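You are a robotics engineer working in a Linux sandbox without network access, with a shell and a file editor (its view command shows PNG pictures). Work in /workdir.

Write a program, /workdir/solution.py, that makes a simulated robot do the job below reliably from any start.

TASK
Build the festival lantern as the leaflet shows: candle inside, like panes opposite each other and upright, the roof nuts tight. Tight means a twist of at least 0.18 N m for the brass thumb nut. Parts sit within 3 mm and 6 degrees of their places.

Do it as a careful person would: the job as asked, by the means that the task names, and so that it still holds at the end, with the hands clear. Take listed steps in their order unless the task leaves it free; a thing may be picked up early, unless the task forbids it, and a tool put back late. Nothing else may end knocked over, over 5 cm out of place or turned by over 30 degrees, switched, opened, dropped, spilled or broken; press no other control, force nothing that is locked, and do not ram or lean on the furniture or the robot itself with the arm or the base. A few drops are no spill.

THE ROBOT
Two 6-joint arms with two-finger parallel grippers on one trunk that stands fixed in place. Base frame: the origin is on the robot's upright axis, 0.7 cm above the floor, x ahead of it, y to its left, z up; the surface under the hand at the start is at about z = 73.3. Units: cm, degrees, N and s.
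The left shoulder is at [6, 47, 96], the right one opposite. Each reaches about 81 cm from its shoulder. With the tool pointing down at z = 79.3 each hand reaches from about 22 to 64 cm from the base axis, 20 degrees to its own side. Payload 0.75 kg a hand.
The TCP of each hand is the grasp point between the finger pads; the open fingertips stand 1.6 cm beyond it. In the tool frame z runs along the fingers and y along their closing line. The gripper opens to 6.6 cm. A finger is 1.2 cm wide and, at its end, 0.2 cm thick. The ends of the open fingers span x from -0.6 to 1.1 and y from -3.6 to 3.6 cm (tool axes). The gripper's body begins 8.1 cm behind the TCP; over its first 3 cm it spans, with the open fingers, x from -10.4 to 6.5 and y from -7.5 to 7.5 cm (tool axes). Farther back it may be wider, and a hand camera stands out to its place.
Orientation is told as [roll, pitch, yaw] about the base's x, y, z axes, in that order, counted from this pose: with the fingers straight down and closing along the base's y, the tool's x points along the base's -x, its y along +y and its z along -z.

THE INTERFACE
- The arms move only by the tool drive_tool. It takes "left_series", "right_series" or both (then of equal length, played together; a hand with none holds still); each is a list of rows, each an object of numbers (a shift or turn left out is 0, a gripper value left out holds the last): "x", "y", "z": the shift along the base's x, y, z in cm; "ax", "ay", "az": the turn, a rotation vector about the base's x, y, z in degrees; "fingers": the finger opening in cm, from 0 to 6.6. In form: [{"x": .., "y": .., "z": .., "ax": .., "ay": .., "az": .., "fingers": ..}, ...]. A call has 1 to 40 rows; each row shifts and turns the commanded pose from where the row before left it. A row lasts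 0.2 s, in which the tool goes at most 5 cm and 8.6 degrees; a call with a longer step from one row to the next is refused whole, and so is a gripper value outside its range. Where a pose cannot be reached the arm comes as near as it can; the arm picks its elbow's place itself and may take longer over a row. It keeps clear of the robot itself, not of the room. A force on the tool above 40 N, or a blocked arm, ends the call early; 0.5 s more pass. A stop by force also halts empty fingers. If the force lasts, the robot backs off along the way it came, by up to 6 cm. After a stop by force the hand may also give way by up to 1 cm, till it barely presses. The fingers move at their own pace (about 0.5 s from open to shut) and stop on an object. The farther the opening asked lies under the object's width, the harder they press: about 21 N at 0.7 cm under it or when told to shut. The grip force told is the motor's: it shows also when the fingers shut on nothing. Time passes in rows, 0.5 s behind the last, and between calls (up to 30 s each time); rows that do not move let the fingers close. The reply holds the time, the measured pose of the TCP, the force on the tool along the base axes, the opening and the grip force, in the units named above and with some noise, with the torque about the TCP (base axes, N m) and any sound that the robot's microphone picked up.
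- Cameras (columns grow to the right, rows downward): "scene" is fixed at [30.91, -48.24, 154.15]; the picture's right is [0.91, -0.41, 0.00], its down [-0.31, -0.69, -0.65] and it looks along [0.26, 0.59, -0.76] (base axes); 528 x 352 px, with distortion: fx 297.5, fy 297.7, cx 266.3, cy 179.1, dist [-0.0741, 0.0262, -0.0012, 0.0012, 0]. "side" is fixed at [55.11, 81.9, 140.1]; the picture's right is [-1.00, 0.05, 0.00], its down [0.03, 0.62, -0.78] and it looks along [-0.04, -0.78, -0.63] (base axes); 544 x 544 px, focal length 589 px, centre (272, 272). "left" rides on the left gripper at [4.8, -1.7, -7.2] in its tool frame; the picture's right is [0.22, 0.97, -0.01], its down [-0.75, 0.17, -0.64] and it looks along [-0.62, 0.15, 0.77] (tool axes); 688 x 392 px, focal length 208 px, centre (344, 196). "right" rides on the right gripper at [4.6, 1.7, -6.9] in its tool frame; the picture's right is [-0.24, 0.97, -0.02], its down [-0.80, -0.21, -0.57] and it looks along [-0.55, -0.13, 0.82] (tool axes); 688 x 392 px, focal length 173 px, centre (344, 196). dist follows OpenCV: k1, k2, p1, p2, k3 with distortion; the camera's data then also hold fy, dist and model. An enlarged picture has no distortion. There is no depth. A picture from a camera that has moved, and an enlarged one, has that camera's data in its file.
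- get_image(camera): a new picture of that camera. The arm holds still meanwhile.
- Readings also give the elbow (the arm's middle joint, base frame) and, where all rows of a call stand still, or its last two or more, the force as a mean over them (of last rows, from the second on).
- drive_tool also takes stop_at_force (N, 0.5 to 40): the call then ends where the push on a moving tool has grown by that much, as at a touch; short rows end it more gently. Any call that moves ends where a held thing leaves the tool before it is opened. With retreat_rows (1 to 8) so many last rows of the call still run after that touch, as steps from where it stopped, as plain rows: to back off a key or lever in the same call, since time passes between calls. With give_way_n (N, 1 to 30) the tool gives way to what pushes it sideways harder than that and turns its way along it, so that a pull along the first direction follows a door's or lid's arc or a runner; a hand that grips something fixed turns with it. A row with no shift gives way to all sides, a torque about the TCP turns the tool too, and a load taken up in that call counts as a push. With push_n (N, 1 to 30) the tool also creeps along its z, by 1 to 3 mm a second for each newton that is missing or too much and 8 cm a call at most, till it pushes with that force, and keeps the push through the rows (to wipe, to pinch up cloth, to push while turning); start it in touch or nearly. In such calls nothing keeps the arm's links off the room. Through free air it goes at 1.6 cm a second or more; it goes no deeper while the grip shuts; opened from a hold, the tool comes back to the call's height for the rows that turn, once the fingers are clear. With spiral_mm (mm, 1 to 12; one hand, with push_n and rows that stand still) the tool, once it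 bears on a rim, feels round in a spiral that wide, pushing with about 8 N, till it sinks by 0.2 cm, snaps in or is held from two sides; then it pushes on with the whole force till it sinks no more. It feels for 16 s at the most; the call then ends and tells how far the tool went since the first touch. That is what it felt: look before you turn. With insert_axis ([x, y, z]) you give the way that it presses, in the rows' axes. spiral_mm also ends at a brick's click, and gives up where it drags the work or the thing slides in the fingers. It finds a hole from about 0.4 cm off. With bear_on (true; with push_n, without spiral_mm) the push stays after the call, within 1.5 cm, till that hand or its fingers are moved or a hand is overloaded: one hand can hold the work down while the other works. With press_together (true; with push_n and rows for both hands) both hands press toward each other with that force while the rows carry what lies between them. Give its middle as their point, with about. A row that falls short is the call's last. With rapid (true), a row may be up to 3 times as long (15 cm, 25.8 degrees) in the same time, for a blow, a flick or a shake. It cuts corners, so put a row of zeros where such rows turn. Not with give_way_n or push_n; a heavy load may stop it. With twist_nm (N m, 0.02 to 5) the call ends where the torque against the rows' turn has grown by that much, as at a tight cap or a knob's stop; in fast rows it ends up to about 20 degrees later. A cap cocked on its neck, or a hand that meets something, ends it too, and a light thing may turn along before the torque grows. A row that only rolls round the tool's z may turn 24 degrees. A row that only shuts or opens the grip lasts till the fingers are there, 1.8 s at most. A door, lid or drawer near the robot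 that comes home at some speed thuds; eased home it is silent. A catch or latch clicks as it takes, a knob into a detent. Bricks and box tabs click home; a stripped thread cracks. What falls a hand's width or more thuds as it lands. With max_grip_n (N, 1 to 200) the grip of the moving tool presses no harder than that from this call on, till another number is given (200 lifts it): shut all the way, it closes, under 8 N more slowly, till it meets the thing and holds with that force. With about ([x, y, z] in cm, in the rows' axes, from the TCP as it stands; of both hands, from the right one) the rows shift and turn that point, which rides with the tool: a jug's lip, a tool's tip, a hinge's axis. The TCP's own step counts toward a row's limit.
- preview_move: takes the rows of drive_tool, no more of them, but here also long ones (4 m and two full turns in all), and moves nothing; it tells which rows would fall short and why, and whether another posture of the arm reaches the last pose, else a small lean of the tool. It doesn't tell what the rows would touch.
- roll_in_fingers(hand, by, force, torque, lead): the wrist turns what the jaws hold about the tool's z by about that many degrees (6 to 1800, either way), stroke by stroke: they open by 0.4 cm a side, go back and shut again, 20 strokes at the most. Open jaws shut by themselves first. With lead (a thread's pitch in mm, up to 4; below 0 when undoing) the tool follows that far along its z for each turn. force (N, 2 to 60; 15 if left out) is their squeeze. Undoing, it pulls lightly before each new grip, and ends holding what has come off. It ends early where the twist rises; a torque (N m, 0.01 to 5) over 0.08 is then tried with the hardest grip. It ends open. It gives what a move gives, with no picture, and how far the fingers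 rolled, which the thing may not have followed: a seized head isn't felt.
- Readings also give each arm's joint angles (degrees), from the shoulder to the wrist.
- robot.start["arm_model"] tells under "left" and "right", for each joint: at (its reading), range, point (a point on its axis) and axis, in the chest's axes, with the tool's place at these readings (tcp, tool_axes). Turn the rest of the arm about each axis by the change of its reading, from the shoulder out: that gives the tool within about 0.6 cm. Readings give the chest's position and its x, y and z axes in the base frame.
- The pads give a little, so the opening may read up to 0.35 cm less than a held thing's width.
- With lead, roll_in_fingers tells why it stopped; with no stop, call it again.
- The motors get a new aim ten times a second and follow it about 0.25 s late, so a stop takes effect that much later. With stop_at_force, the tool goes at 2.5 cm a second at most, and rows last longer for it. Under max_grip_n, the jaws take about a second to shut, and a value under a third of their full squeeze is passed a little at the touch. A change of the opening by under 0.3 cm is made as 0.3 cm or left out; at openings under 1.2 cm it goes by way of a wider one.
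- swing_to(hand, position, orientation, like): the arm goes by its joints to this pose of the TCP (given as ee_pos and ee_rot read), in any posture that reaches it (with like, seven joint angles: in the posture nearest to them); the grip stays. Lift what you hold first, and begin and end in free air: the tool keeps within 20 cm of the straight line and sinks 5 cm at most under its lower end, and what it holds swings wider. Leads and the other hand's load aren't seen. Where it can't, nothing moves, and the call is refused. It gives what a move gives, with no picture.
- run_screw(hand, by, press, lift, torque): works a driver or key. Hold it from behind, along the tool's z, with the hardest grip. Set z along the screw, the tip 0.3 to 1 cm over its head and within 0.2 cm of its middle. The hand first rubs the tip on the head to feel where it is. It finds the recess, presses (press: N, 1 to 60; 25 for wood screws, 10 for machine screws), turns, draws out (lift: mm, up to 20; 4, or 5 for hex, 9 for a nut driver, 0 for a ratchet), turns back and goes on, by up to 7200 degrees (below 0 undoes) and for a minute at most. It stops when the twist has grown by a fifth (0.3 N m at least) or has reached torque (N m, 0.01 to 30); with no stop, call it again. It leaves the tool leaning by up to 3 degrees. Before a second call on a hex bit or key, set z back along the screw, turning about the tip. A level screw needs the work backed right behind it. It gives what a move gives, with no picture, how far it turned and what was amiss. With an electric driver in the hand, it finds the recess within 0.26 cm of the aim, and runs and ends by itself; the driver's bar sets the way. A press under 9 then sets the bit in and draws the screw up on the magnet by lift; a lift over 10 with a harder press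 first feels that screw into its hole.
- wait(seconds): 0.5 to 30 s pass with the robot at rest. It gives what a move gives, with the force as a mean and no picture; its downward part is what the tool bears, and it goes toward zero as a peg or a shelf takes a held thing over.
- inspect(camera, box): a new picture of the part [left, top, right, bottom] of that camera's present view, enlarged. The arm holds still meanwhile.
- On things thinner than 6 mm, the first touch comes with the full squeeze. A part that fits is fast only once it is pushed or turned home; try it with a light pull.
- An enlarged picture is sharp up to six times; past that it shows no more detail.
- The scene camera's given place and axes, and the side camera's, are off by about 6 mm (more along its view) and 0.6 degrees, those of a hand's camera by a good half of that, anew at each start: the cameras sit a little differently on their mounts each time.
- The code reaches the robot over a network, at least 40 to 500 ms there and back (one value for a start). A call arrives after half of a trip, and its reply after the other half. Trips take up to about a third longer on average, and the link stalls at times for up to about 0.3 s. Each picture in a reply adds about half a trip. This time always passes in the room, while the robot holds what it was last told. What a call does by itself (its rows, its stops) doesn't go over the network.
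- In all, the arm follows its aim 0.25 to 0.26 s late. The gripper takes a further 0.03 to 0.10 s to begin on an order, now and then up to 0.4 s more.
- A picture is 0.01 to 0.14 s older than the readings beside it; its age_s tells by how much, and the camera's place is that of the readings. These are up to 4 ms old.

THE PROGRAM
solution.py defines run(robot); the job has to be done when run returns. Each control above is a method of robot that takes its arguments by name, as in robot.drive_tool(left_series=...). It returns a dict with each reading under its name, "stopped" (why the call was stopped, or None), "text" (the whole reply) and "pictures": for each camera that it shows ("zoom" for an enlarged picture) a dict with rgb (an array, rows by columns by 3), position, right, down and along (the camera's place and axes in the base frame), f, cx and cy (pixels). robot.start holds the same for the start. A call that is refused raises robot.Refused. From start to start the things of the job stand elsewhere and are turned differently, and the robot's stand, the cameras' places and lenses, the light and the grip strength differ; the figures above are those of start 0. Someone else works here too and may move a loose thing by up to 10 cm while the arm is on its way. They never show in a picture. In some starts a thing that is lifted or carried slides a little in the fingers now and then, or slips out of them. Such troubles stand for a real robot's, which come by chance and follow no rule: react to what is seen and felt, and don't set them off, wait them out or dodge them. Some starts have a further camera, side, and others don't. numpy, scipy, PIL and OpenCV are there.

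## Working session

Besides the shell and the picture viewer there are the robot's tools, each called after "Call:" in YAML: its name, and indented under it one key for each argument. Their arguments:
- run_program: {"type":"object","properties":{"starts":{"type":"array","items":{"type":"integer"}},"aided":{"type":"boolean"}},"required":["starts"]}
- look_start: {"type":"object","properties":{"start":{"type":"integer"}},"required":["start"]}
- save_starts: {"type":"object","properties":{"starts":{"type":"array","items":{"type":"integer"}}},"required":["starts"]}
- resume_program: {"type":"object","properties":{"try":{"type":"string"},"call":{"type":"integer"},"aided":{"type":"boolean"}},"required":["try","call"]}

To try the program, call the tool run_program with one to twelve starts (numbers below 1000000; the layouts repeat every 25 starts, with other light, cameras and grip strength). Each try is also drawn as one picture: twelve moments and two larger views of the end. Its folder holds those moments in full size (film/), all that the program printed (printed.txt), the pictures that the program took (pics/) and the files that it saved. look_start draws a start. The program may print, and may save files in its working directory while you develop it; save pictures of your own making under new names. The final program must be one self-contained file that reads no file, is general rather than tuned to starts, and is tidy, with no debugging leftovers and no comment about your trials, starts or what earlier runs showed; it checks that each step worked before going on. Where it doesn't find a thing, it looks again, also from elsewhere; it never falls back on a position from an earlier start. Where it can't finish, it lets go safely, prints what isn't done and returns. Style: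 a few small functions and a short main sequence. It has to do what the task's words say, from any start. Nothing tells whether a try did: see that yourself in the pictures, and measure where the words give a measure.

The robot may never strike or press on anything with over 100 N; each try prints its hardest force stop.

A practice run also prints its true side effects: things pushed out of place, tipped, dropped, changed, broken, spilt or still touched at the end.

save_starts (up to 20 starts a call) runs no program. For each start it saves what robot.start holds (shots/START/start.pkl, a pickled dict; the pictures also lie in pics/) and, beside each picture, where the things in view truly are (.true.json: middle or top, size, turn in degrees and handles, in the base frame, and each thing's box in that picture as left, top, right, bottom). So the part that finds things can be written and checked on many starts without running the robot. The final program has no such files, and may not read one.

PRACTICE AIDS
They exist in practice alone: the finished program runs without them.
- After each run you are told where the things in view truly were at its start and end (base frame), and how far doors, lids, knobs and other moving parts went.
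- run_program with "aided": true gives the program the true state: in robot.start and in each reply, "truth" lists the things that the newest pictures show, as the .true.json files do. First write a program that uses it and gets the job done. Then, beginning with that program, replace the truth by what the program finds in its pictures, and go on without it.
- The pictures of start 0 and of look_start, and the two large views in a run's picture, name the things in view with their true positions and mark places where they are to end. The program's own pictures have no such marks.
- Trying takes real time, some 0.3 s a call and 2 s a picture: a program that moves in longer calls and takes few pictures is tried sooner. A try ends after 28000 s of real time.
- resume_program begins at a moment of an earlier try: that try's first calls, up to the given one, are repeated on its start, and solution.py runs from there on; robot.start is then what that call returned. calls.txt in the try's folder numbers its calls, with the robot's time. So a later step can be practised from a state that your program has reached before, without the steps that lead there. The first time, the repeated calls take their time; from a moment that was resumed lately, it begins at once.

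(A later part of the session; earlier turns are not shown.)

```bash
cd /workdir && wc -l src/*.py && cat src/i_work.py
```

```text
  145 src/a_core.py
  212 src/b_arm.py
   70 src/c_calib.py
  106 src/d_shapes.py
  112 src/e_fit.py
   83 src/f_find.py
  152 src/g_bench.py
  153 src/h_plan.py
  430 src/i_work.py
 1463 total


# ---------------------------------------------------------------- looking at the work

# How far a part may be from where it is thought to be: shift (3), turn (3) and scale.
STANDING, LEANING = np.array([(0.6, 0.6, 0.35, 0.3, 0.3, 3, 0), (0.6, 0.6, 0.35, 2.5, 0.3, 3, 0)])
CARRIED, PINCHED = np.array([(0.3, 0.3, 1.3, 4, 4, 2, 0), (0.3, 0.3, 0.5, 2, 2, 0, 0)])
RESTING, SEATED = np.array([(0.25, 0.25, 0.05, 0.2, 0.2, 1, 0), (0.15, 0.15, 0.5, 0.5, 0.5, 2, 0)])
DRAWN, FALLEN = np.array([(1.8, 1.8, 0.4, 0.3, 0.3, 10, 0), (0.6, 0.6, 0.6, 2.5, 2.5, 0.3, 0)])


def measure(bench, part, views, spread, least):
    """Brings a part's pose up to date; it must show at least the given share of its edges."""
    spread = spread * (1, 1, 1, 1, 1, part.shape.period > 0, 1)
    found, agreement = fit(part, views, spread, bench.parts)
    farther, better = fit(part, views, 3 * spread, bench.parts, 600)
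    if better > agreement + 0.06:
        DEBUG("  WIDE", agreement, better)
        found, agreement = farther, better
    DEBUG("  measure", part.name, "%.2f" % agreement, step_between(pose(), inverse(part.pose) @ found.pose), found.pose[:3, 3])
    if agreement < least:
        raise Failure(f"the {part.name} is not where it was")
    part.pose = found.pose


def tipped(bench, nut, views):
    """The pose of a nut that lies on its side or sits cocked on its stud; None if it is as it was thought to be."""
    guesses = [replace(nut, pivot=pose((0, 0, 0.8))).changed((0, 0, 0, *turn, 0, 0))
               for turn in [(0, 0), *disc(25, 12), *disc(90, 12)]]
    fits = [fit(guess, views, (0.6, 0.6, 0.5, 20, 20, 0, 0), [bench.lantern], 60) for guess in guesses]
    found, agreement = max(fits, key=lambda pair: pair[1])
    DEBUG("  tipped", fits[0][1], agreement, tilt_of(inverse(nut.pose) @ found.pose))
    if agreement > max(0.56, fits[0][1] + 0.04) and found.pose[:, 2] @ nut.pose[:, 2] < 0.96:
        return found.pose


def lookout(bench, arm, turn):
    """A pose in which the arm's camera sees the lantern between the fingertips, well clear of the other hand."""
    middle, eye = np.r_[bench.lantern.spot, bench.table + 13], arm.seat[:3, 3]
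    other_hand = KDTree(carry(bench.other(arm).tool, [(0, 0, -8), (0, 0, -20)])[:, :2])
    for distance in range(34, 50):
        ahead = eye + distance * unit((-1.5, 0, 1.55) - eye)
        tool = hand_pose(middle, arm.bearing(middle) + turn * arm.sign, 22) @ pose(-ahead)
        if other_hand.query(carry(tool, WRIST.edges[:, 0])[:, :2])[0].min() > 14:
            break
    return tool


def watch(bench, arm, *details, spread=STANDING):
    """Measures the lantern from two sides; gives these views and enlarged ones of the details (sets of points)."""
    lantern, arc = bench.lantern, [lookout(bench, arm, turn) for turn in np.linspace(10, -54, 9)]
    if length((arc[-1] - arm.tool)[:3, 3]) < length((arc[0] - arm.tool)[:3, 3]):
        arc.reverse()
    arm.travel(arc[0], bench.ceiling)
    views = [arm.look(points) for points in (lantern.corners, *details)]
    arm.follow([arm.posture(tool) for tool in arc[1:]])
    views += [arm.look(points) for points in (lantern.corners, *details)]
    lantern.pose = upright(lantern.pose[:3, 3], yaw_of(lantern.pose))
    measure(bench, lantern, views, spread, 0.3)
    return views


def sight(bench, arm, place):
    """Measures the load and the lantern together; gives the tool's pose that would put the load at the place.

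    A nut shows well only to the hand that holds it, so then both hands have an equal say in the lantern's pose.
    """
    part, lantern = arm.load, bench.lantern
    part.pose = arm.tool @ arm.hold
    if part.shape is NUT:
        watch(bench, bench.other(arm))
        views, watched = [arm.look(), arm.look(carry(bench.seat(place), part.shape.corners * 2.5))], lantern.pose
        measure(bench, lantern, views, RESTING, 0.3)
        lantern.pose = nudged(watched, step_between(watched, lantern.pose) / 2)
    else:
        views = watch(bench, bench.other(arm), np.r_[part.corners, part.corners - (0, 0, 4)])
    measure(bench, part, views, PINCHED if part.shape is NUT else CARRIED, 0.3 if part.shape is CANDLE else 0.42)
    arm.hold = inverse(arm.tool) @ part.pose
    DEBUG("  seen", step_between(bench.seat(place), part.pose))
    return bench.seat(place) @ inverse(arm.hold)


def seated(bench, name, place, play=0.0):
    """Whether a part of this name is seen at a place of the lantern, or up to `play` above it."""
    arm = max(bench.arms, key=lambda arm: length(arm.tool[:2, 3] - bench.lantern.spot))
    part = Part(name, KINDS[name].shape, bench.seat(place), bench.lantern.scale)
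    views = watch(bench, arm, part.corners)
    rest = replace(bench.lantern, shape=built(bench.done))
    found, agreement = fit(replace(part, pose=bench.seat(place)), views, SEATED, [rest])
    DEBUG("  seated", name, agreement, step_between(bench.seat(place), found.pose))
    x, y, z = (found.pose - bench.seat(place))[:3, 3]
    return agreement > 0.34 and np.hypot(x, y) < 0.3 and -0.4 < z < 0.3 + play


# ---------------------------------------------------------------- handling

STRAIGHT_REACH = 59  # how far from its shoulder an upright hand can still lift a pane
JAMMING_CANT = 9  # a pane that is gripped more askew than this jams in its rails


def sink(arm, goal, start, force=4.5):
    """Lowers the tool from over `start` above the goal in small steps till it bears; gives how far above that is."""
    height = start + 0.3
    while height > -0.7:
        arm.move(raised(goal, height), pace=0.25, free=height > start - 0.1)
        above = ((arm.tool - goal) @ arm.hold)[2, 3]
        DEBUG("   down", height, ((arm.tool - goal) @ arm.hold)[:3, 3], arm.push)
        if arm.push > force or height < min(above - 0.65, start - 0.1):
            break
        height -= np.clip(min(0.22 + (start - height) / 4, 0.6 * height), 0.3, 1.2)
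    return above


def reach_for(bench, arm, part, grasp):
    """Closes in on a part from above, looking at it on the way, till the fingers stand beside it."""
    bench.park(bench.other(arm))
    deeper = KINDS[part.name].grasp * part.scale - (grasp @ PAD)[2, 3]
    views, over = [], raised(part.pose @ grasp, 8 + deeper)
    aside = min((over @ pose((5, y, 0)) for y in (5, -5)), key=lambda tool: abs(arm.distance(tool[:3, 3]) - 42))
    for tool in (arm.above(aside, bench.ceiling), over):
        arm.travel(tool, bench.ceiling)
        views.append(arm.look(part.corners))
    if part.shape is NUT and (true_pose := tipped(bench, part, views)) is not None:
        part.pose = true_pose
        set_aside(bench, part, [bench.lantern.spot])
        raise Failure("a nut had tipped and was stood up again")
    measure(bench, part, views, FALLEN if part.fallen else LEANING if part.shape is PANE else STANDING, 0.42)
    arm.move(raised(part.pose @ grasp, 3.2 + deeper), pace=0.6, fingers=opening_for(part))
    measure(bench, part, [arm.look(part.corners)], RESTING, 0.47)
    for height in (2 + deeper, 1.2 + deeper, 0.5 + deeper / 2, 0):
        arm.move(raised(part.pose @ grasp, height))
        if arm.push > 12:
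            raise Failure(f"the fingers met something above the {part.name}")
    DEBUG("  at grasp", step_between(part.pose @ grasp @ PAD, arm.tool @ PAD), arm.push)


def grip(arm, part):
    arm.set_fingers(0)
    DEBUG("  grip", part.name, arm.gap, KINDS[part.name].width * part.scale)
    if not -0.25 < arm.gap - KINDS[part.name].width * part.scale < 0.4:
        raise Failure(f"the fingers missed the {part.name}")


def cant(tool, straight):
    """The turn that would make the tool's fingers close along the same line as in the straight pose."""
    sine = np.cross(tool[:3, 1], straight[:3, 1])
    return unit(sine) * np.degrees(np.arcsin(length(sine)))


def pick_up(bench, arm, part, grasp):
    """Grips a part and lifts it; a pane is first held lightly, so that it can settle between the pads."""
    reach_for(bench, arm, part, grasp)
    if part.shape is PANE:
        arm.set_fingers(0, squeeze=7)
    else:
        grip(arm, part)
    squared = nudged(arm.tool @ PAD, np.r_[0, 0, 0, cant(arm.tool, part.pose @ grasp)])
    straight_up = arm.line(arm.tool, raised(arm.tool, 2.5))
    arm.load, arm.hold = part, PAD @ inverse(squared) @ part.pose
    arm.hold[1, 3] = 0
    part.origin, part.pivot = part.pose, pose((inverse(arm.hold) @ PAD)[:3, 3])
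    arm.follow(straight_up[1:], pace=0.5)
    grip(arm, part)


def let_go(arm, part):
    arm.set_fingers(opening_for(part))
    arm.load, arm.hold = None, PAD
    arm.move(raised(arm.tool, 4 + KINDS[part.name].deeper), pace=0.6)


def set_down(bench, arm, target):
    """Stands the load on the table."""
    part, goal = arm.load, target @ inverse(arm.hold)
    arm.travel(raised(goal, 3), bench.ceiling)
    sink(arm, goal, 1.5)
    let_go(arm, part)
    part.pose = target


def set_aside(bench, part, keep_off):
    """Stands a part on a free spot from which it is easy to take; for a fallen one, not every spot will do.

    So near the table the hand cannot turn a fallen nut quite upright: it is set on its rim, and settles by itself.
    """
    stance = pose((0, 0, 0.85), (0, 42, 0)) if part.fallen and part.shape is NUT else pose()
    options = [(arm, part, spot @ stance) for arm in bench.arms
               for spot in free_spots(bench, arm, part, keep_off)[:None if part.fallen else 1]]
    arm, part, target, grasp = choose(bench, options, part.fallen * (bench.ceiling - bench.table))
    pick_up(bench, arm, part, grasp)
    set_down(bench, arm, target)


def slide(bench, arm, part, grasp, way):
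    """Grips a part and slides it along a way on the table, in short steps from which the arm learns the pull."""
    reach_for(bench, arm, part, grasp)
    grip(arm, part)
    offset, free_sag = step_between(way[0], part.pose), arm.sag.copy()
    for at in way[1:]:
        part.pose = nudged(at, offset)
        arm.follow([arm.posture(part.pose @ grasp)], pace=0.5)
        DEBUG("   dragged", step_between(part.pose @ grasp, arm.tool), arm.gap)
    arm.sag = free_sag
    let_go(arm, part)


def move_board(bench, goal):
    """Slides the board to a goal by the empty rails next to its middle."""
    board, step = bench.board, step_between(bench.board.pose, goal) * (1, 1, 0, 0, 0, 1)
    way = [nudged(board.pose, step * share) for share in np.linspace(0, 1, 10)]
    slot = min(SLOTS[1:3], key=lambda slot: carry(board.placed, (0, slot, 0))[0])
    _, arm, grasp = plan_hold(bench, board, (0.5, slot), way, bench.obstacles(board))
    if not arm:
        raise OutOfReach("no hand can slide the board")
    DEBUG("board", step, 180 - tilt_of(grasp), arm.posture(way[0] @ grasp))
    slide(bench, arm, board, grasp, way)
    bench.take_stock()
    if length(bench.board.spot - goal[:2, 3]) > 2:
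        raise Failure("the board has not come along")


def draw_board(bench, arm, pane):
    """Draws the board toward the arm's shoulder, clear of the lantern, till the pane can be gripped straight."""
    board, pull = bench.board, max(3, arm.distance(pane.spot) - STRAIGHT_REACH)
    if bench.board_home is None:
        bench.board_home = board.pose
    shifts = carry(pose(turn=(0, 0, arm.bearing(pane.spot))), [(-pull, aside * arm.sign, 0) for aside in range(6)])
    shift = max(shifts, key=lambda shift: min(3, BOARD.clearance(board.placed, bench.lantern.points - shift)))
    move_board(bench, pose(shift) @ board.pose)


def fetch(bench, name, place):
    """Picks up a part of this name so that it can go into a place on the lantern; gives the arm that has it."""
    parts = [part for part in bench.loose if part.name == name]
    if not parts:
        raise Failure(f"no {name} is to be seen")
    options, entry = list(itertools.product(bench.arms, parts, [bench.seat(place)])), KINDS[name].entry * parts[0].scale
    try:
        arm, part, _, grasp = choose(bench, options, entry)
    except OutOfReach:
        set_aside(bench, parts[0], [bench.lantern.spot])
        arm, part, _, grasp = choose(bench, options, entry)
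    if length(cant(arm.eased(raised(part.pose @ grasp, 1)), part.pose @ grasp)) > JAMMING_CANT:
        with contextlib.suppress(OutOfReach):
            draw_board(bench, arm, part)
            return fetch(bench, name, place)
    pick_up(bench, arm, part, grasp)
    return arm


def dithered(goal, count, radius):
    """The count-th of some poses that are spread evenly round the goal."""
    return pose((radius * np.cos(2.4 * count), radius * np.sin(2.4 * count), 0)) @ goal


def finds_stud(arm, goal):
    """Dabs the nut on the stud's end, first beside its hole and then ever wider round it, till it sinks lower."""
    heights = [sink(arm, goal @ pose((0, 0.5, 0)), 0.8)]
    for dab in range(9):
        heights.append(sink(arm, dithered(goal, dab, 0.08 * dab ** 0.5), 0.8))
        DEBUG("  dabs", np.array(heights))
        if heights[-1] < min(max(heights) - 0.14, 0.36):
            return True
    return False


def slides_in(arm, goal, entry):
    """Lowers the load; one that binds when well on its way could lift the lantern, so it goes on in a slack grip."""
    above = sink(arm, goal, entry + 0.3)
    if binds := 0.35 < above < entry - 2.8:
        arm.set_fingers(0, squeeze=2)
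        DEBUG("  slack", above, arm.gap, arm.push)
        sink(arm, goal, above, force=9)
    return binds or above < 0.35


def insert(bench, arm, place):
    """Lowers the load into a place on the lantern, sighting anew whenever it does not go in."""
    part = arm.load
    entry, goal = KINDS[part.name].entry * part.scale, bench.seat(place) @ inverse(arm.hold)
    arm.travel(raised(goal, entry + 3), bench.ceiling)
    for attempt in range(8):
        arm.move(raised(goal, entry + 1.6))
        arm.move(raised(goal, entry + 1.1))
        goal = dithered(sight(bench, arm, place), attempt, 0.1 * max(0, attempt - 1) ** 0.5)
        if finds_stud(arm, goal) if part.shape is NUT else slides_in(arm, goal, entry):
            bench.loose.remove(part)
            return let_go(arm, part)
    raise Failure(f"the {part.name} does not go in")


# ---------------------------------------------------------------- the steps of the job

THREAD, PITCH = 0.55, 0.1
BEARING, SNUG, FIRM, TIGHT = 0.11, 0.18, 0.24, 0.28  # N m as the wrist reads them, with about 0.03 of its own friction


def drag(bench):
    """Clears the base's way of nuts and slides it by a rod."""
    arm, grasp, way, blocking = plan_drag(bench)
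    for nut in blocking:
        set_aside(bench, nut, [at[:2, 3] for at in way])
    slide(bench, arm, bench.lantern, grasp, way)


def within_reach(bench):
    base = bench.lantern
    return (length(base.spot - STATION) < 13 and room_to_stand(base.pose, base.scale) > 0.2
            and walls_effort(bench, base.pose) <= max(LEANS))


def draw_near(bench):
    """Brings the base to where both hands reach all over it, and makes the two arms agree on its place."""
    if not within_reach(bench):
        drag(bench)
    bench.stand_back()
    places = []
    for arm in bench.arms:
        watch(bench, arm, spread=DRAWN)
        places.append(bench.lantern.pose[:3, 3])
    for arm, place in zip(bench.arms, places):
        arm.correct(arm.errors + np.r_[np.zeros(12), np.mean(places, 0) - place])
    bench.lantern.pose[:3, 3] = np.mean(places, 0)
    if not within_reach(bench):
        raise Failure("the base has not come within reach")


def turn_hand(arm, middle, end, **how):
    """Turns the upright hand about the middle of its pads, to a heading that counts from the arm's direction."""
    start = wrapped(yaw_of(arm.tool @ FINGERS_DOWN) - arm.bearing(middle))
    headings = arm.bearing(middle) + np.linspace(start, end, int(abs(end - start) / 5) + 2)[1:]
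    arm.follow([arm.posture(hand_pose(middle, heading) @ inverse(PAD)) for heading in headings], **how)


def stroke(arm, middle, heading):
    """Turns the nut clockwise; gives the highest twist.

    It ends when the nut is tight, the fingers slip round it or creep off it, or the wrist is at its end.
    """
    start, end, most = heading, -155, 0
    while heading > end and most < TIGHT and (most < FIRM or arm.twist > most - 0.06):
        if most < BEARING:
            pads, end = arm.tool @ PAD, max(-155, heading - 40)
        elif length((arm.tool @ PAD - pads)[:3, 3]) > 0.3:
            break
        heading -= 13 if most < BEARING and heading < start - 19 else 2.5
        turn_hand(arm, middle, heading, pace=4, free=False)
        most = max(most, arm.twist)
        if arm.twist > 0.1: DEBUG("   twist", heading, arm.twist, arm.gap, arm.push, (arm.tool @ PAD)[:3, 3] - middle)
    DEBUG("   stroke", (arm.tool @ PAD)[:3, 3] - middle, arm.push, most)
    return most


def screw_down(bench, place, free_strokes):
    """Turns the nut that sits on a stud till two strokes have found it tight, or more in which the fingers slipped."""
    nut = Part("nut", NUT, bench.seat(raised(place, THREAD)), bench.lantern.scale)
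    arm = bench.nearest(nut.spot)
    nut.pose = upright(nut.pose[:3, 3], arm.bearing(nut.spot))
    reach_for(bench, arm, nut, hand_pose((0, 0, 0.9), 0) @ inverse(PAD))
    middle, heading, proof = carry(nut.pose, (0, 0, 0.9)), 0, 0
    for count in range(18):
        grip(arm, nut)
        if count < free_strokes:
            turn_hand(arm, middle, -160, pace=1.5, free=False)
        elif (proof := proof + np.interp(stroke(arm, middle, heading), (SNUG, TIGHT), (0, 1))) >= 2:
            return let_go(arm, nut)
        arm.set_fingers(opening_for(nut))
        middle[2], heading = max(bench.seat(place)[2, 3] + 0.9, middle[2] - PITCH), 160
        turn_hand(arm, middle + (0, 0, 0.4), heading, pace=1.5)
        turn_hand(arm, middle, heading)
    raise Failure("a nut does not come tight")


def mount_next(bench):
    """Builds in the leaflet's next part and checks that it sits; goes on from where an earlier go ended."""
    name, place = LEAFLET[bench.done]
    CHECKPOINT(bench, name)
    play = THREAD if name == "nut" else 0
    arm = next((arm for arm in bench.arms if arm.load), None)
    may_be_in = not arm and (bench.inserted > bench.done or name in bench.missing)
    if afresh := not (may_be_in and seated(bench, name, place, play)):
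        bench.lantern.shape, bench.inserted = built(bench.done), bench.done
        insert(bench, arm or fetch(bench, name, raised(place, play)), raised(place, play))
        bench.inserted += 1
    if name == "nut":
        screw_down(bench, place, 6 if afresh else 0)
    bench.lantern.shape = built(bench.done + 1)
    if not seated(bench, name, place):
        raise Failure(f"the {name} does not sit in its place")
    bench.done += 1


def tidy_up(bench):
    """Puts the board back if it was drawn near, and takes the hands away."""
    if bench.board_home is not None:
        move_board(bench, bench.board_home)
    bench.stand_back()


def persist(bench, step):
    """Does a step; after a mishap it takes stock of the table again and has another go."""
    for go in range(6):
        try:
            if go or not bench.board:
                bench.take_stock()
            return step(bench)
        except bench.mishaps as mishap:
            print(f"Mishap: {mishap}.")
    raise Failure("one step went wrong too often")


def give_up(bench):
    """Puts back what the hands hold and tells what is not done."""
    print("Not built in:", ", ".join(name for name, _ in LEAFLET[bench.done:]))
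    with contextlib.suppress(*bench.mishaps):
        bench.stand_back()
        for arm in (arm for arm in bench.arms if arm.load):
            set_down(bench, arm, arm.load.origin)
            bench.park(arm)


def run(robot):
    bench = Bench(robot)
    try:
        persist(bench, draw_near)
        for _ in LEAFLET:
            persist(bench, mount_next)
        persist(bench, tidy_up)
    except Failure:
        give_up(bench)
```

```bash
cd /workdir && cat src/b_arm.py src/c_calib.py
```

```text
def camera_pose(picture):
    return frame([picture["right"], picture["down"], picture["along"]], picture["position"])


class View:
    """A picture from a hand's camera."""

    def __init__(self, arm, picture):
        self.arm, self.gap, self.rgb = arm, arm.gap, np.ascontiguousarray(picture["rgb"])
        self.focal, self.centre = picture["f"], np.array([picture["cx"], picture["cy"]])
        self.angles = arm.chain.solve(camera_pose(picture) @ inverse(arm.told_seat))
        self.camera = arm.camera(self.angles)
        self.size = np.array(self.rgb.shape[1::-1])

    @property
    def tool(self):
        return self.camera @ inverse(self.arm.seat)

    def project(self, points):
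        local = carry(inverse(self.camera), points)
        return local[..., :2] / np.maximum(local[..., 2:], 0.5) * self.focal + self.centre - 0.5

    def lay(self, pixels, z):
        """Where the pixels' rays meet the level z."""
        rays = np.c_[(pixels + 0.5 - self.centre) / self.focal, np.ones(len(pixels))] @ self.camera[:3, :3].T
        return self.camera[:2, 3] + rays[:, :2] * (z - self.camera[2, 3]) / np.minimum(rays[:, 2:], -1e-3)

    def shows(self, pixels, margin=2):
        return np.all((pixels > margin) & (pixels < self.size - 1 - margin), axis=-1)

    @cached_property
    def edges(self):
        """The picture's edge points, to be looked up by place and direction, and how marked each is."""
        smooth = cv2.GaussianBlur(np.sqrt(self.rgb + np.float32(8)), (0, 0), 0.7 + self.focal / 1500)
        dx, dy = cv2.Scharr(smooth, -1, 1, 0) / 32, cv2.Scharr(smooth, -1, 0, 1) / 32
        dx, dy = (2 * d - d.mean(2, keepdims=True) for d in (dx, dy))
        tensor = ((dx + 1j * dy) ** 2).sum(2)
        strength = np.sqrt(np.abs(tensor))
        floor = max(0.03, 3 * np.median(strength))
        row, column = np.nonzero(strength > floor)
        angle = np.angle(tensor[row, column]) / 2
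        pixels, normals = np.c_[column, row], np.c_[np.cos(angle), np.sin(angle)]
        before, peak, after = (ndimage.map_coordinates(strength, (pixels + k * normals).T[::-1], order=1)
                               for k in (-1, 0, 1))
        keep = (peak > before) & (peak > after)
        shift = (after - before)[keep] / (4 * peak - 2 * before - 2 * after)[keep]
        points = pixels[keep] + shift[:, None] * normals[keep]
        return KDTree(self.keyed(points, normals[keep])), np.minimum(1, np.sqrt(peak[keep] / (4 * floor)))

    def keyed(self, pixels, normals):
        x, y = normals[..., :1], normals[..., 1:]
        return np.concatenate([pixels, (x * x - y * y) * self.focal / 80, 2 * x * y * self.focal / 80], -1)


class Arm:
    """One arm: goes to true poses in spite of the sag and the friction of its joints.

    `hold` is the pose of its load in the tool's frame; without a load, that of the middle of the pads.
    """

    def __init__(self, robot, side):
        self.robot, self.side, self.sign = robot, side, 1 if side == "left" else -1
        self.chain = Chain(robot.start, side)
        self.lens = robot.start["pictures"][side]
        model = robot.start["arm_model"][side]
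        tool = frame(model["tool_axes"], np.add(model["tcp"], robot.start["chest position"]))
        self.told_seat = inverse(tool) @ camera_pose(self.lens)
        self.correct(np.zeros(15))
        self.note(robot.start)
        self.sag = np.array([0, -0.8, -0.6, 0, 0, 0])
        self.friction = np.array([0.1, 0.72, 0.35, 0.1, 0.1, 0.1])
        self.load, self.hold = None, PAD
        self.renew_order()

    def correct(self, errors):
        """Takes into account the errors of the joints' zeros, of the camera's seat and of the arm's place."""
        self.errors = errors
        self.zeros, self.seat = errors[:6], pose(errors[6:9], errors[9:12]) @ self.told_seat
        middle = hand_pose((48, 25 * self.sign, 95), 0)
        slip = self.chain.forward(self.chain.solve(middle) + self.zeros) - middle
        self.place = pose(errors[12:] - slip[:3, 3])

    def note(self, reply):
        turn = Rotation.from_euler("xyz", reply[f"{self.side}_ee_rot"], degrees=True).as_rotvec(degrees=True)
        self.angles = self.chain.solve(pose(reply[f"{self.side}_ee_pos"], turn) @ FINGERS_DOWN)
        self.gap, self.reply = reply[f"{self.side}_finger_gap"], reply
        self.push, self.twist = reply[f"{self.side}_ft_force"][2], reply[f"{self.side}_wrist_torque"][2]

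    @property
    def tool(self):
        return self.place @ self.chain.forward(self.angles + self.zeros)

    def camera(self, angles):
        return self.place @ self.chain.forward(angles + self.zeros) @ self.seat

    def bearing(self, point):
        return np.degrees(np.arctan2(point[1] - self.chain.shoulder[1], point[0] - self.chain.shoulder[0]))

    def distance(self, point):
        return length(point[:2] - self.chain.shoulder[:2])

    def posture(self, goal):
        """The joints' readings that truly put the tool at the goal."""
        return self.chain.solve(inverse(self.place) @ goal) - self.zeros

    def eased(self, goal, most=45):
        """The goal, tipped toward the shoulder about the load's foot till it is within reach; else None."""
        foot = (goal @ self.hold)[:3, 3]
        hinge = upright(foot, self.bearing(foot))
        tipped = (hinge @ pose(turn=(0, -angle, 0)) @ inverse(hinge) @ goal for angle in range(most + 1))
        return next((tool for tool in tipped if self.chain.allows(self.posture(tool))), None)

    def renew_order(self):
        """Gives the arm an absolute order where it stands, for the rows of later calls to count from."""
        self.order = self.angles + self.sag
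        goal = self.chain.forward(self.order) @ FINGERS_DOWN
        turn = Rotation.from_matrix(goal[:3, :3]).as_euler("xyz", degrees=True)
        self.note(self.robot.swing_to(hand=self.side, position=goal[:3, 3].tolist(), orientation=turn.tolist()))

    def drive(self, orders, fingers=None, **options):
        """Sends joint orders as rows of tool steps."""
        leap = np.abs(orders[0] - self.order).max()
        orders = [*np.linspace(self.order, orders[0], int(leap / 3) + 2)[1:], *orders[1:]]
        for first in range(0, len(orders), 40):
            part = orders[first:first + 40]
            tools = [self.chain.forward(order) for order in [self.order, *part]]
            rows = [dict(zip(("x", "y", "z", "ax", "ay", "az"), step_between(a, b).tolist()))
                    for a, b in zip(tools, tools[1:])]
            if fingers is not None:
                rows[0]["fingers"] = float(min(fingers, OPEN))
            self.note(self.robot.drive_tool(**{f"{self.side}_series": rows}, **options))
            self.order = np.array(part[-1])
            TRACE(self, rows, None)
            if why := self.reply["stopped"] or np.abs(self.order - self.angles)[:5].max() > 10 and "it was held up":
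                self.renew_order()
                raise Failure(f"the {self.side} arm was stopped: {why}")

    def set_fingers(self, opening, squeeze=200):
        self.drive([self.order], opening, max_grip_n=squeeze)

    def follow(self, postures, pace=1.3, fingers=None, free=True):
        """Glides through the postures, leading each joint by its friction; in free air it learns the sag."""
        path = np.array([self.angles, *postures])
        tools = [self.chain.forward(angles) for angles in path]
        steps = np.array([step_between(a, b) for a, b in zip(tools, tools[1:])])
        cost = np.r_[0, np.cumsum(np.maximum(length(steps[:, :3]) / 1.9, length(steps[:, 3:]) / 3.6) + 1e-6)]
        count = int(cost[-1] / pace) + 4
        timing = (1 - np.cos(np.linspace(0, np.pi, count + 1))) / 2 * cost[-1]
        aims = np.transpose([np.interp(timing, cost, joint) for joint in path.T])
        ways = np.tanh(np.diff(aims, axis=0) / np.diff(timing)[:, None] * min(cost[-1], 1) / 0.08)
        self.drive(aims[1:] + self.sag + self.friction * ways, fingers)
        if free:
            self.sag += 0.4 * np.clip(path[-1] - self.angles, -1.5, 1.5)

    def line(self, start, goal):
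        """The postures along a straight way."""
        step = step_between(start, goal)
        count = int(max(length(step[:3]), length(step[3:]) / 4)) + 2
        tools = [self.eased(nudged(start, step * share)) for share in np.linspace(0, 1, count)]
        if any(tool is None for tool in tools):
            raise Failure(f"the {self.side} hand cannot reach {goal[:3, 3].round()}")
        return [self.posture(tool) for tool in tools]

    def move(self, goal, pace=0.35, **how):
        self.follow(self.line(self.tool, goal)[1:], pace, **how)

    def above(self, tool, ceiling):
        lowest = min((tool @ self.hold)[2, 3], carry(tool, WRIST.corners)[:, 2].min() + 1)
        return raised(tool, max(0, ceiling - lowest))

    def travel(self, goal, ceiling):
        """Rises till the load is above the ceiling, swings over the goal and comes down to it; an empty hand opens."""
        if length(step_between(self.tool, goal)) < 3:
            return
        top, over = self.above(self.tool, ceiling), self.above(goal, ceiling)
        descent = self.line(over, goal)
        if top[2, 3] > self.tool[2, 3] + 0.5:
            self.move(top, pace=0.9)
        self.follow(np.linspace(self.angles, descent[0], 30)[1:], fingers=None if self.load else OPEN)
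        if over[2, 3] > goal[2, 3]:
            self.follow(descent[1:], pace=0.9)

    def look(self, around=None):
        """A new picture; enlarged to the given points, if any."""
        if around is not None:
            local = carry(inverse(self.camera(self.angles)), around)
            pixels = local[:, :2] / np.maximum(local[:, 2:], 0.5) * self.lens["f"] + [self.lens["cx"], self.lens["cy"]]
            size = np.array(self.lens["rgb"].shape[1::-1])
            low, high = np.clip([pixels.min(0) - 8, pixels.max(0) + 8], 0, size)
            half = size / 2 * max(0.2, *((high - low) / size))
            if half[0] < 0.45 * size[0]:
                middle = np.clip((low + high) / 2, half, size - half)
                box = [int(round(v)) for v in (*(middle - half), *(middle + half))]
                return View(self, self.robot.inspect(camera=self.side, box=box)["pictures"]["zoom"])
        return View(self, self.robot.get_image(camera=self.side)["pictures"][self.side])

    def stand(self, station, ceiling):
        """Goes above the ceiling to a station that is given for the left hand and mirrored for the right."""
        x, y, z, heading, lean, roll = station
        goal = hand_pose((x, y * self.sign, z), heading * self.sign, lean, roll * self.sign)
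        self.travel(self.above(goal, ceiling), ceiling)


OPEN, PAD = 6.6, pose((0.37, 0, 1))
PARK = (30, 44, 102, 0, 20, 0)
STATIONS = [(44, 50, 101, -15, 20, -15), (58, 50, 100, -50, 20, -40), (59, 34, 100, -15, 20, 10),
            (46, 32, 101, 20, 5, 0), (51, 17, 100, 15, 28, 55), (36, 20, 99, 10, 22, 0), (49, 7, 100, -35, 32, 15),
            (38, 1, 99, -30, 30, 35), (28, 10, 104, -45, 5, 0), (42, 27, 99, -30, 35, 0),
            (50, 26, 100, -70, 10, -45), (36, 24, 100, -100, 5, 0), (24, 22, 100, -45, 5, 0),
            (28, 36, 100, -60, -5, 0), PARK]


# ---------------------------------------------------------------- calibration

# How far an arm's joint zeros (6), its camera's seat (shift 3, turn 3) and its place (3) may be off.
CALIBRATION_SPREAD = np.tile([0.8, 0.4, 0.6, 3, 2, 6, 0.35, 0.35, 0.4, 0.3, 0.3, 0.01, 0.4, 0.4, 0.4], 2)


def landmarks(view):
    """Rays through the distinctive spots of a picture, and what each spot looks like."""
    grey = cv2.cvtColor(view.rgb, cv2.COLOR_RGB2GRAY)
    grey = cv2.resize(cv2.convertScaleAbs(grey, alpha=130 / np.percentile(grey, 70)), None, fx=2, fy=2,
                      interpolation=cv2.INTER_CUBIC)
    spots, looks = cv2.SIFT_create(1500, contrastThreshold=0.015).detectAndCompute(grey, None)
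    pixels = (np.array([spot.pt for spot in spots]) + 0.25) / 2
    rays = np.c_[(pixels - view.centre) / view.focal, np.ones(len(pixels))]
    free = ~behind_fingers(view, carry(view.camera, rays * 30))
    return unit(rays[free]), np.sqrt(looks / looks.sum(1, keepdims=True))[free]


def like_spots(first, second):
    """The index pairs of the spots that look clearly most alike in two pictures."""
    distance = 1 - first @ second.T
    best, runner_up = np.partition(distance, 1, axis=1)[:, :2].T
    a, b = np.arange(len(first)), distance.argmin(1)
    return np.c_[a, b][(best < 0.55 * runner_up) & (distance.argmin(0)[b] == a)]


def calibrate(arms, views):
    """Finds the joints' zeros and the cameras' seats that make the rays of all pictures meet."""
    rays, looks = zip(*map(landmarks, views))
    counts = [len(bundle) for bundle in rays]
    rays, owner, first = np.concatenate(rays), np.repeat(range(len(views)), counts), np.cumsum([0, *counts])
    pairs = np.concatenate([like_spots(looks[i], looks[j]) + first[[i, j]]
                            for i, j in itertools.combinations(range(len(views)), 2)])

    def lines(x, spots):
        for arm, errors in zip(arms, x.reshape(2, -1)):
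            arm.correct(errors)
        for view in views:
            view.camera = view.arm.camera(view.angles)
        cameras = np.array([view.camera for view in views])[owner[spots]]
        return cameras[:, :3, 3], np.einsum("nij,nj->ni", cameras[:, :3, :3], rays[spots])

    def pair_misses(x):
        (eye_a, a), (eye_b, b) = lines(x, pairs[:, 0]), lines(x, pairs[:, 1])
        plane_a, plane_b = np.cross(eye_a - eye_b, a), np.cross(eye_a - eye_b, b)
        return np.degrees((plane_a * b).sum(1) / length(np.c_[plane_a, plane_b]))

    def meeting(x):
        eyes, ways = lines(x, spots)
        across = np.eye(3) - ways[:, None] * ways[:, :, None]
        points = np.linalg.solve((members @ across.reshape(-1, 9)).reshape(-1, 3, 3) + 1e-9 * np.eye(3),
                                 (members @ np.einsum("nij,nj->ni", across, eyes))[..., None])[track, :, 0]
        return points, np.degrees(unit(points - eyes) - ways)

    x = np.zeros(len(CALIBRATION_SPREAD))
    for tolerance in np.geomspace(6, 0.1, 12):
        misses, jacobian = slopes(pair_misses, x)
        x = fit_step(x, misses, jacobian, 0.2 / (tolerance ** 2 + misses ** 2), CALIBRATION_SPREAD)
    for tolerance in (0.6, 0.4, 0.25, 0.15, 0.1, 0.1, 0.1, 0.1):
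        spots, links = np.unique(pairs[np.abs(pair_misses(x)) < 0.25], return_inverse=True)
        graph = sparse.coo_array((np.ones(len(links)), links.T), shape=(len(spots),) * 2)
        track = sparse.csgraph.connected_components(graph, directed=False)[1]
        members = sparse.csr_array((np.ones(len(track)), (track, range(len(track)))))
        misses, jacobian = slopes(lambda x: meeting(x)[1].ravel(), x)
        worst = ndimage.maximum(length(misses.reshape(-1, 3)), track, track)
        weights = (tolerance / (tolerance ** 2 + worst ** 2 / 4)) ** 2
        x = fit_step(x, misses, jacobian, np.repeat(weights, 3), CALIBRATION_SPREAD)
    DEBUG("calib", len(pairs), len(spots), (worst < 0.3).mean(), np.bincount(np.bincount(track[worst < 0.3]))[2:8], "\n", x.reshape(2, 15))
```

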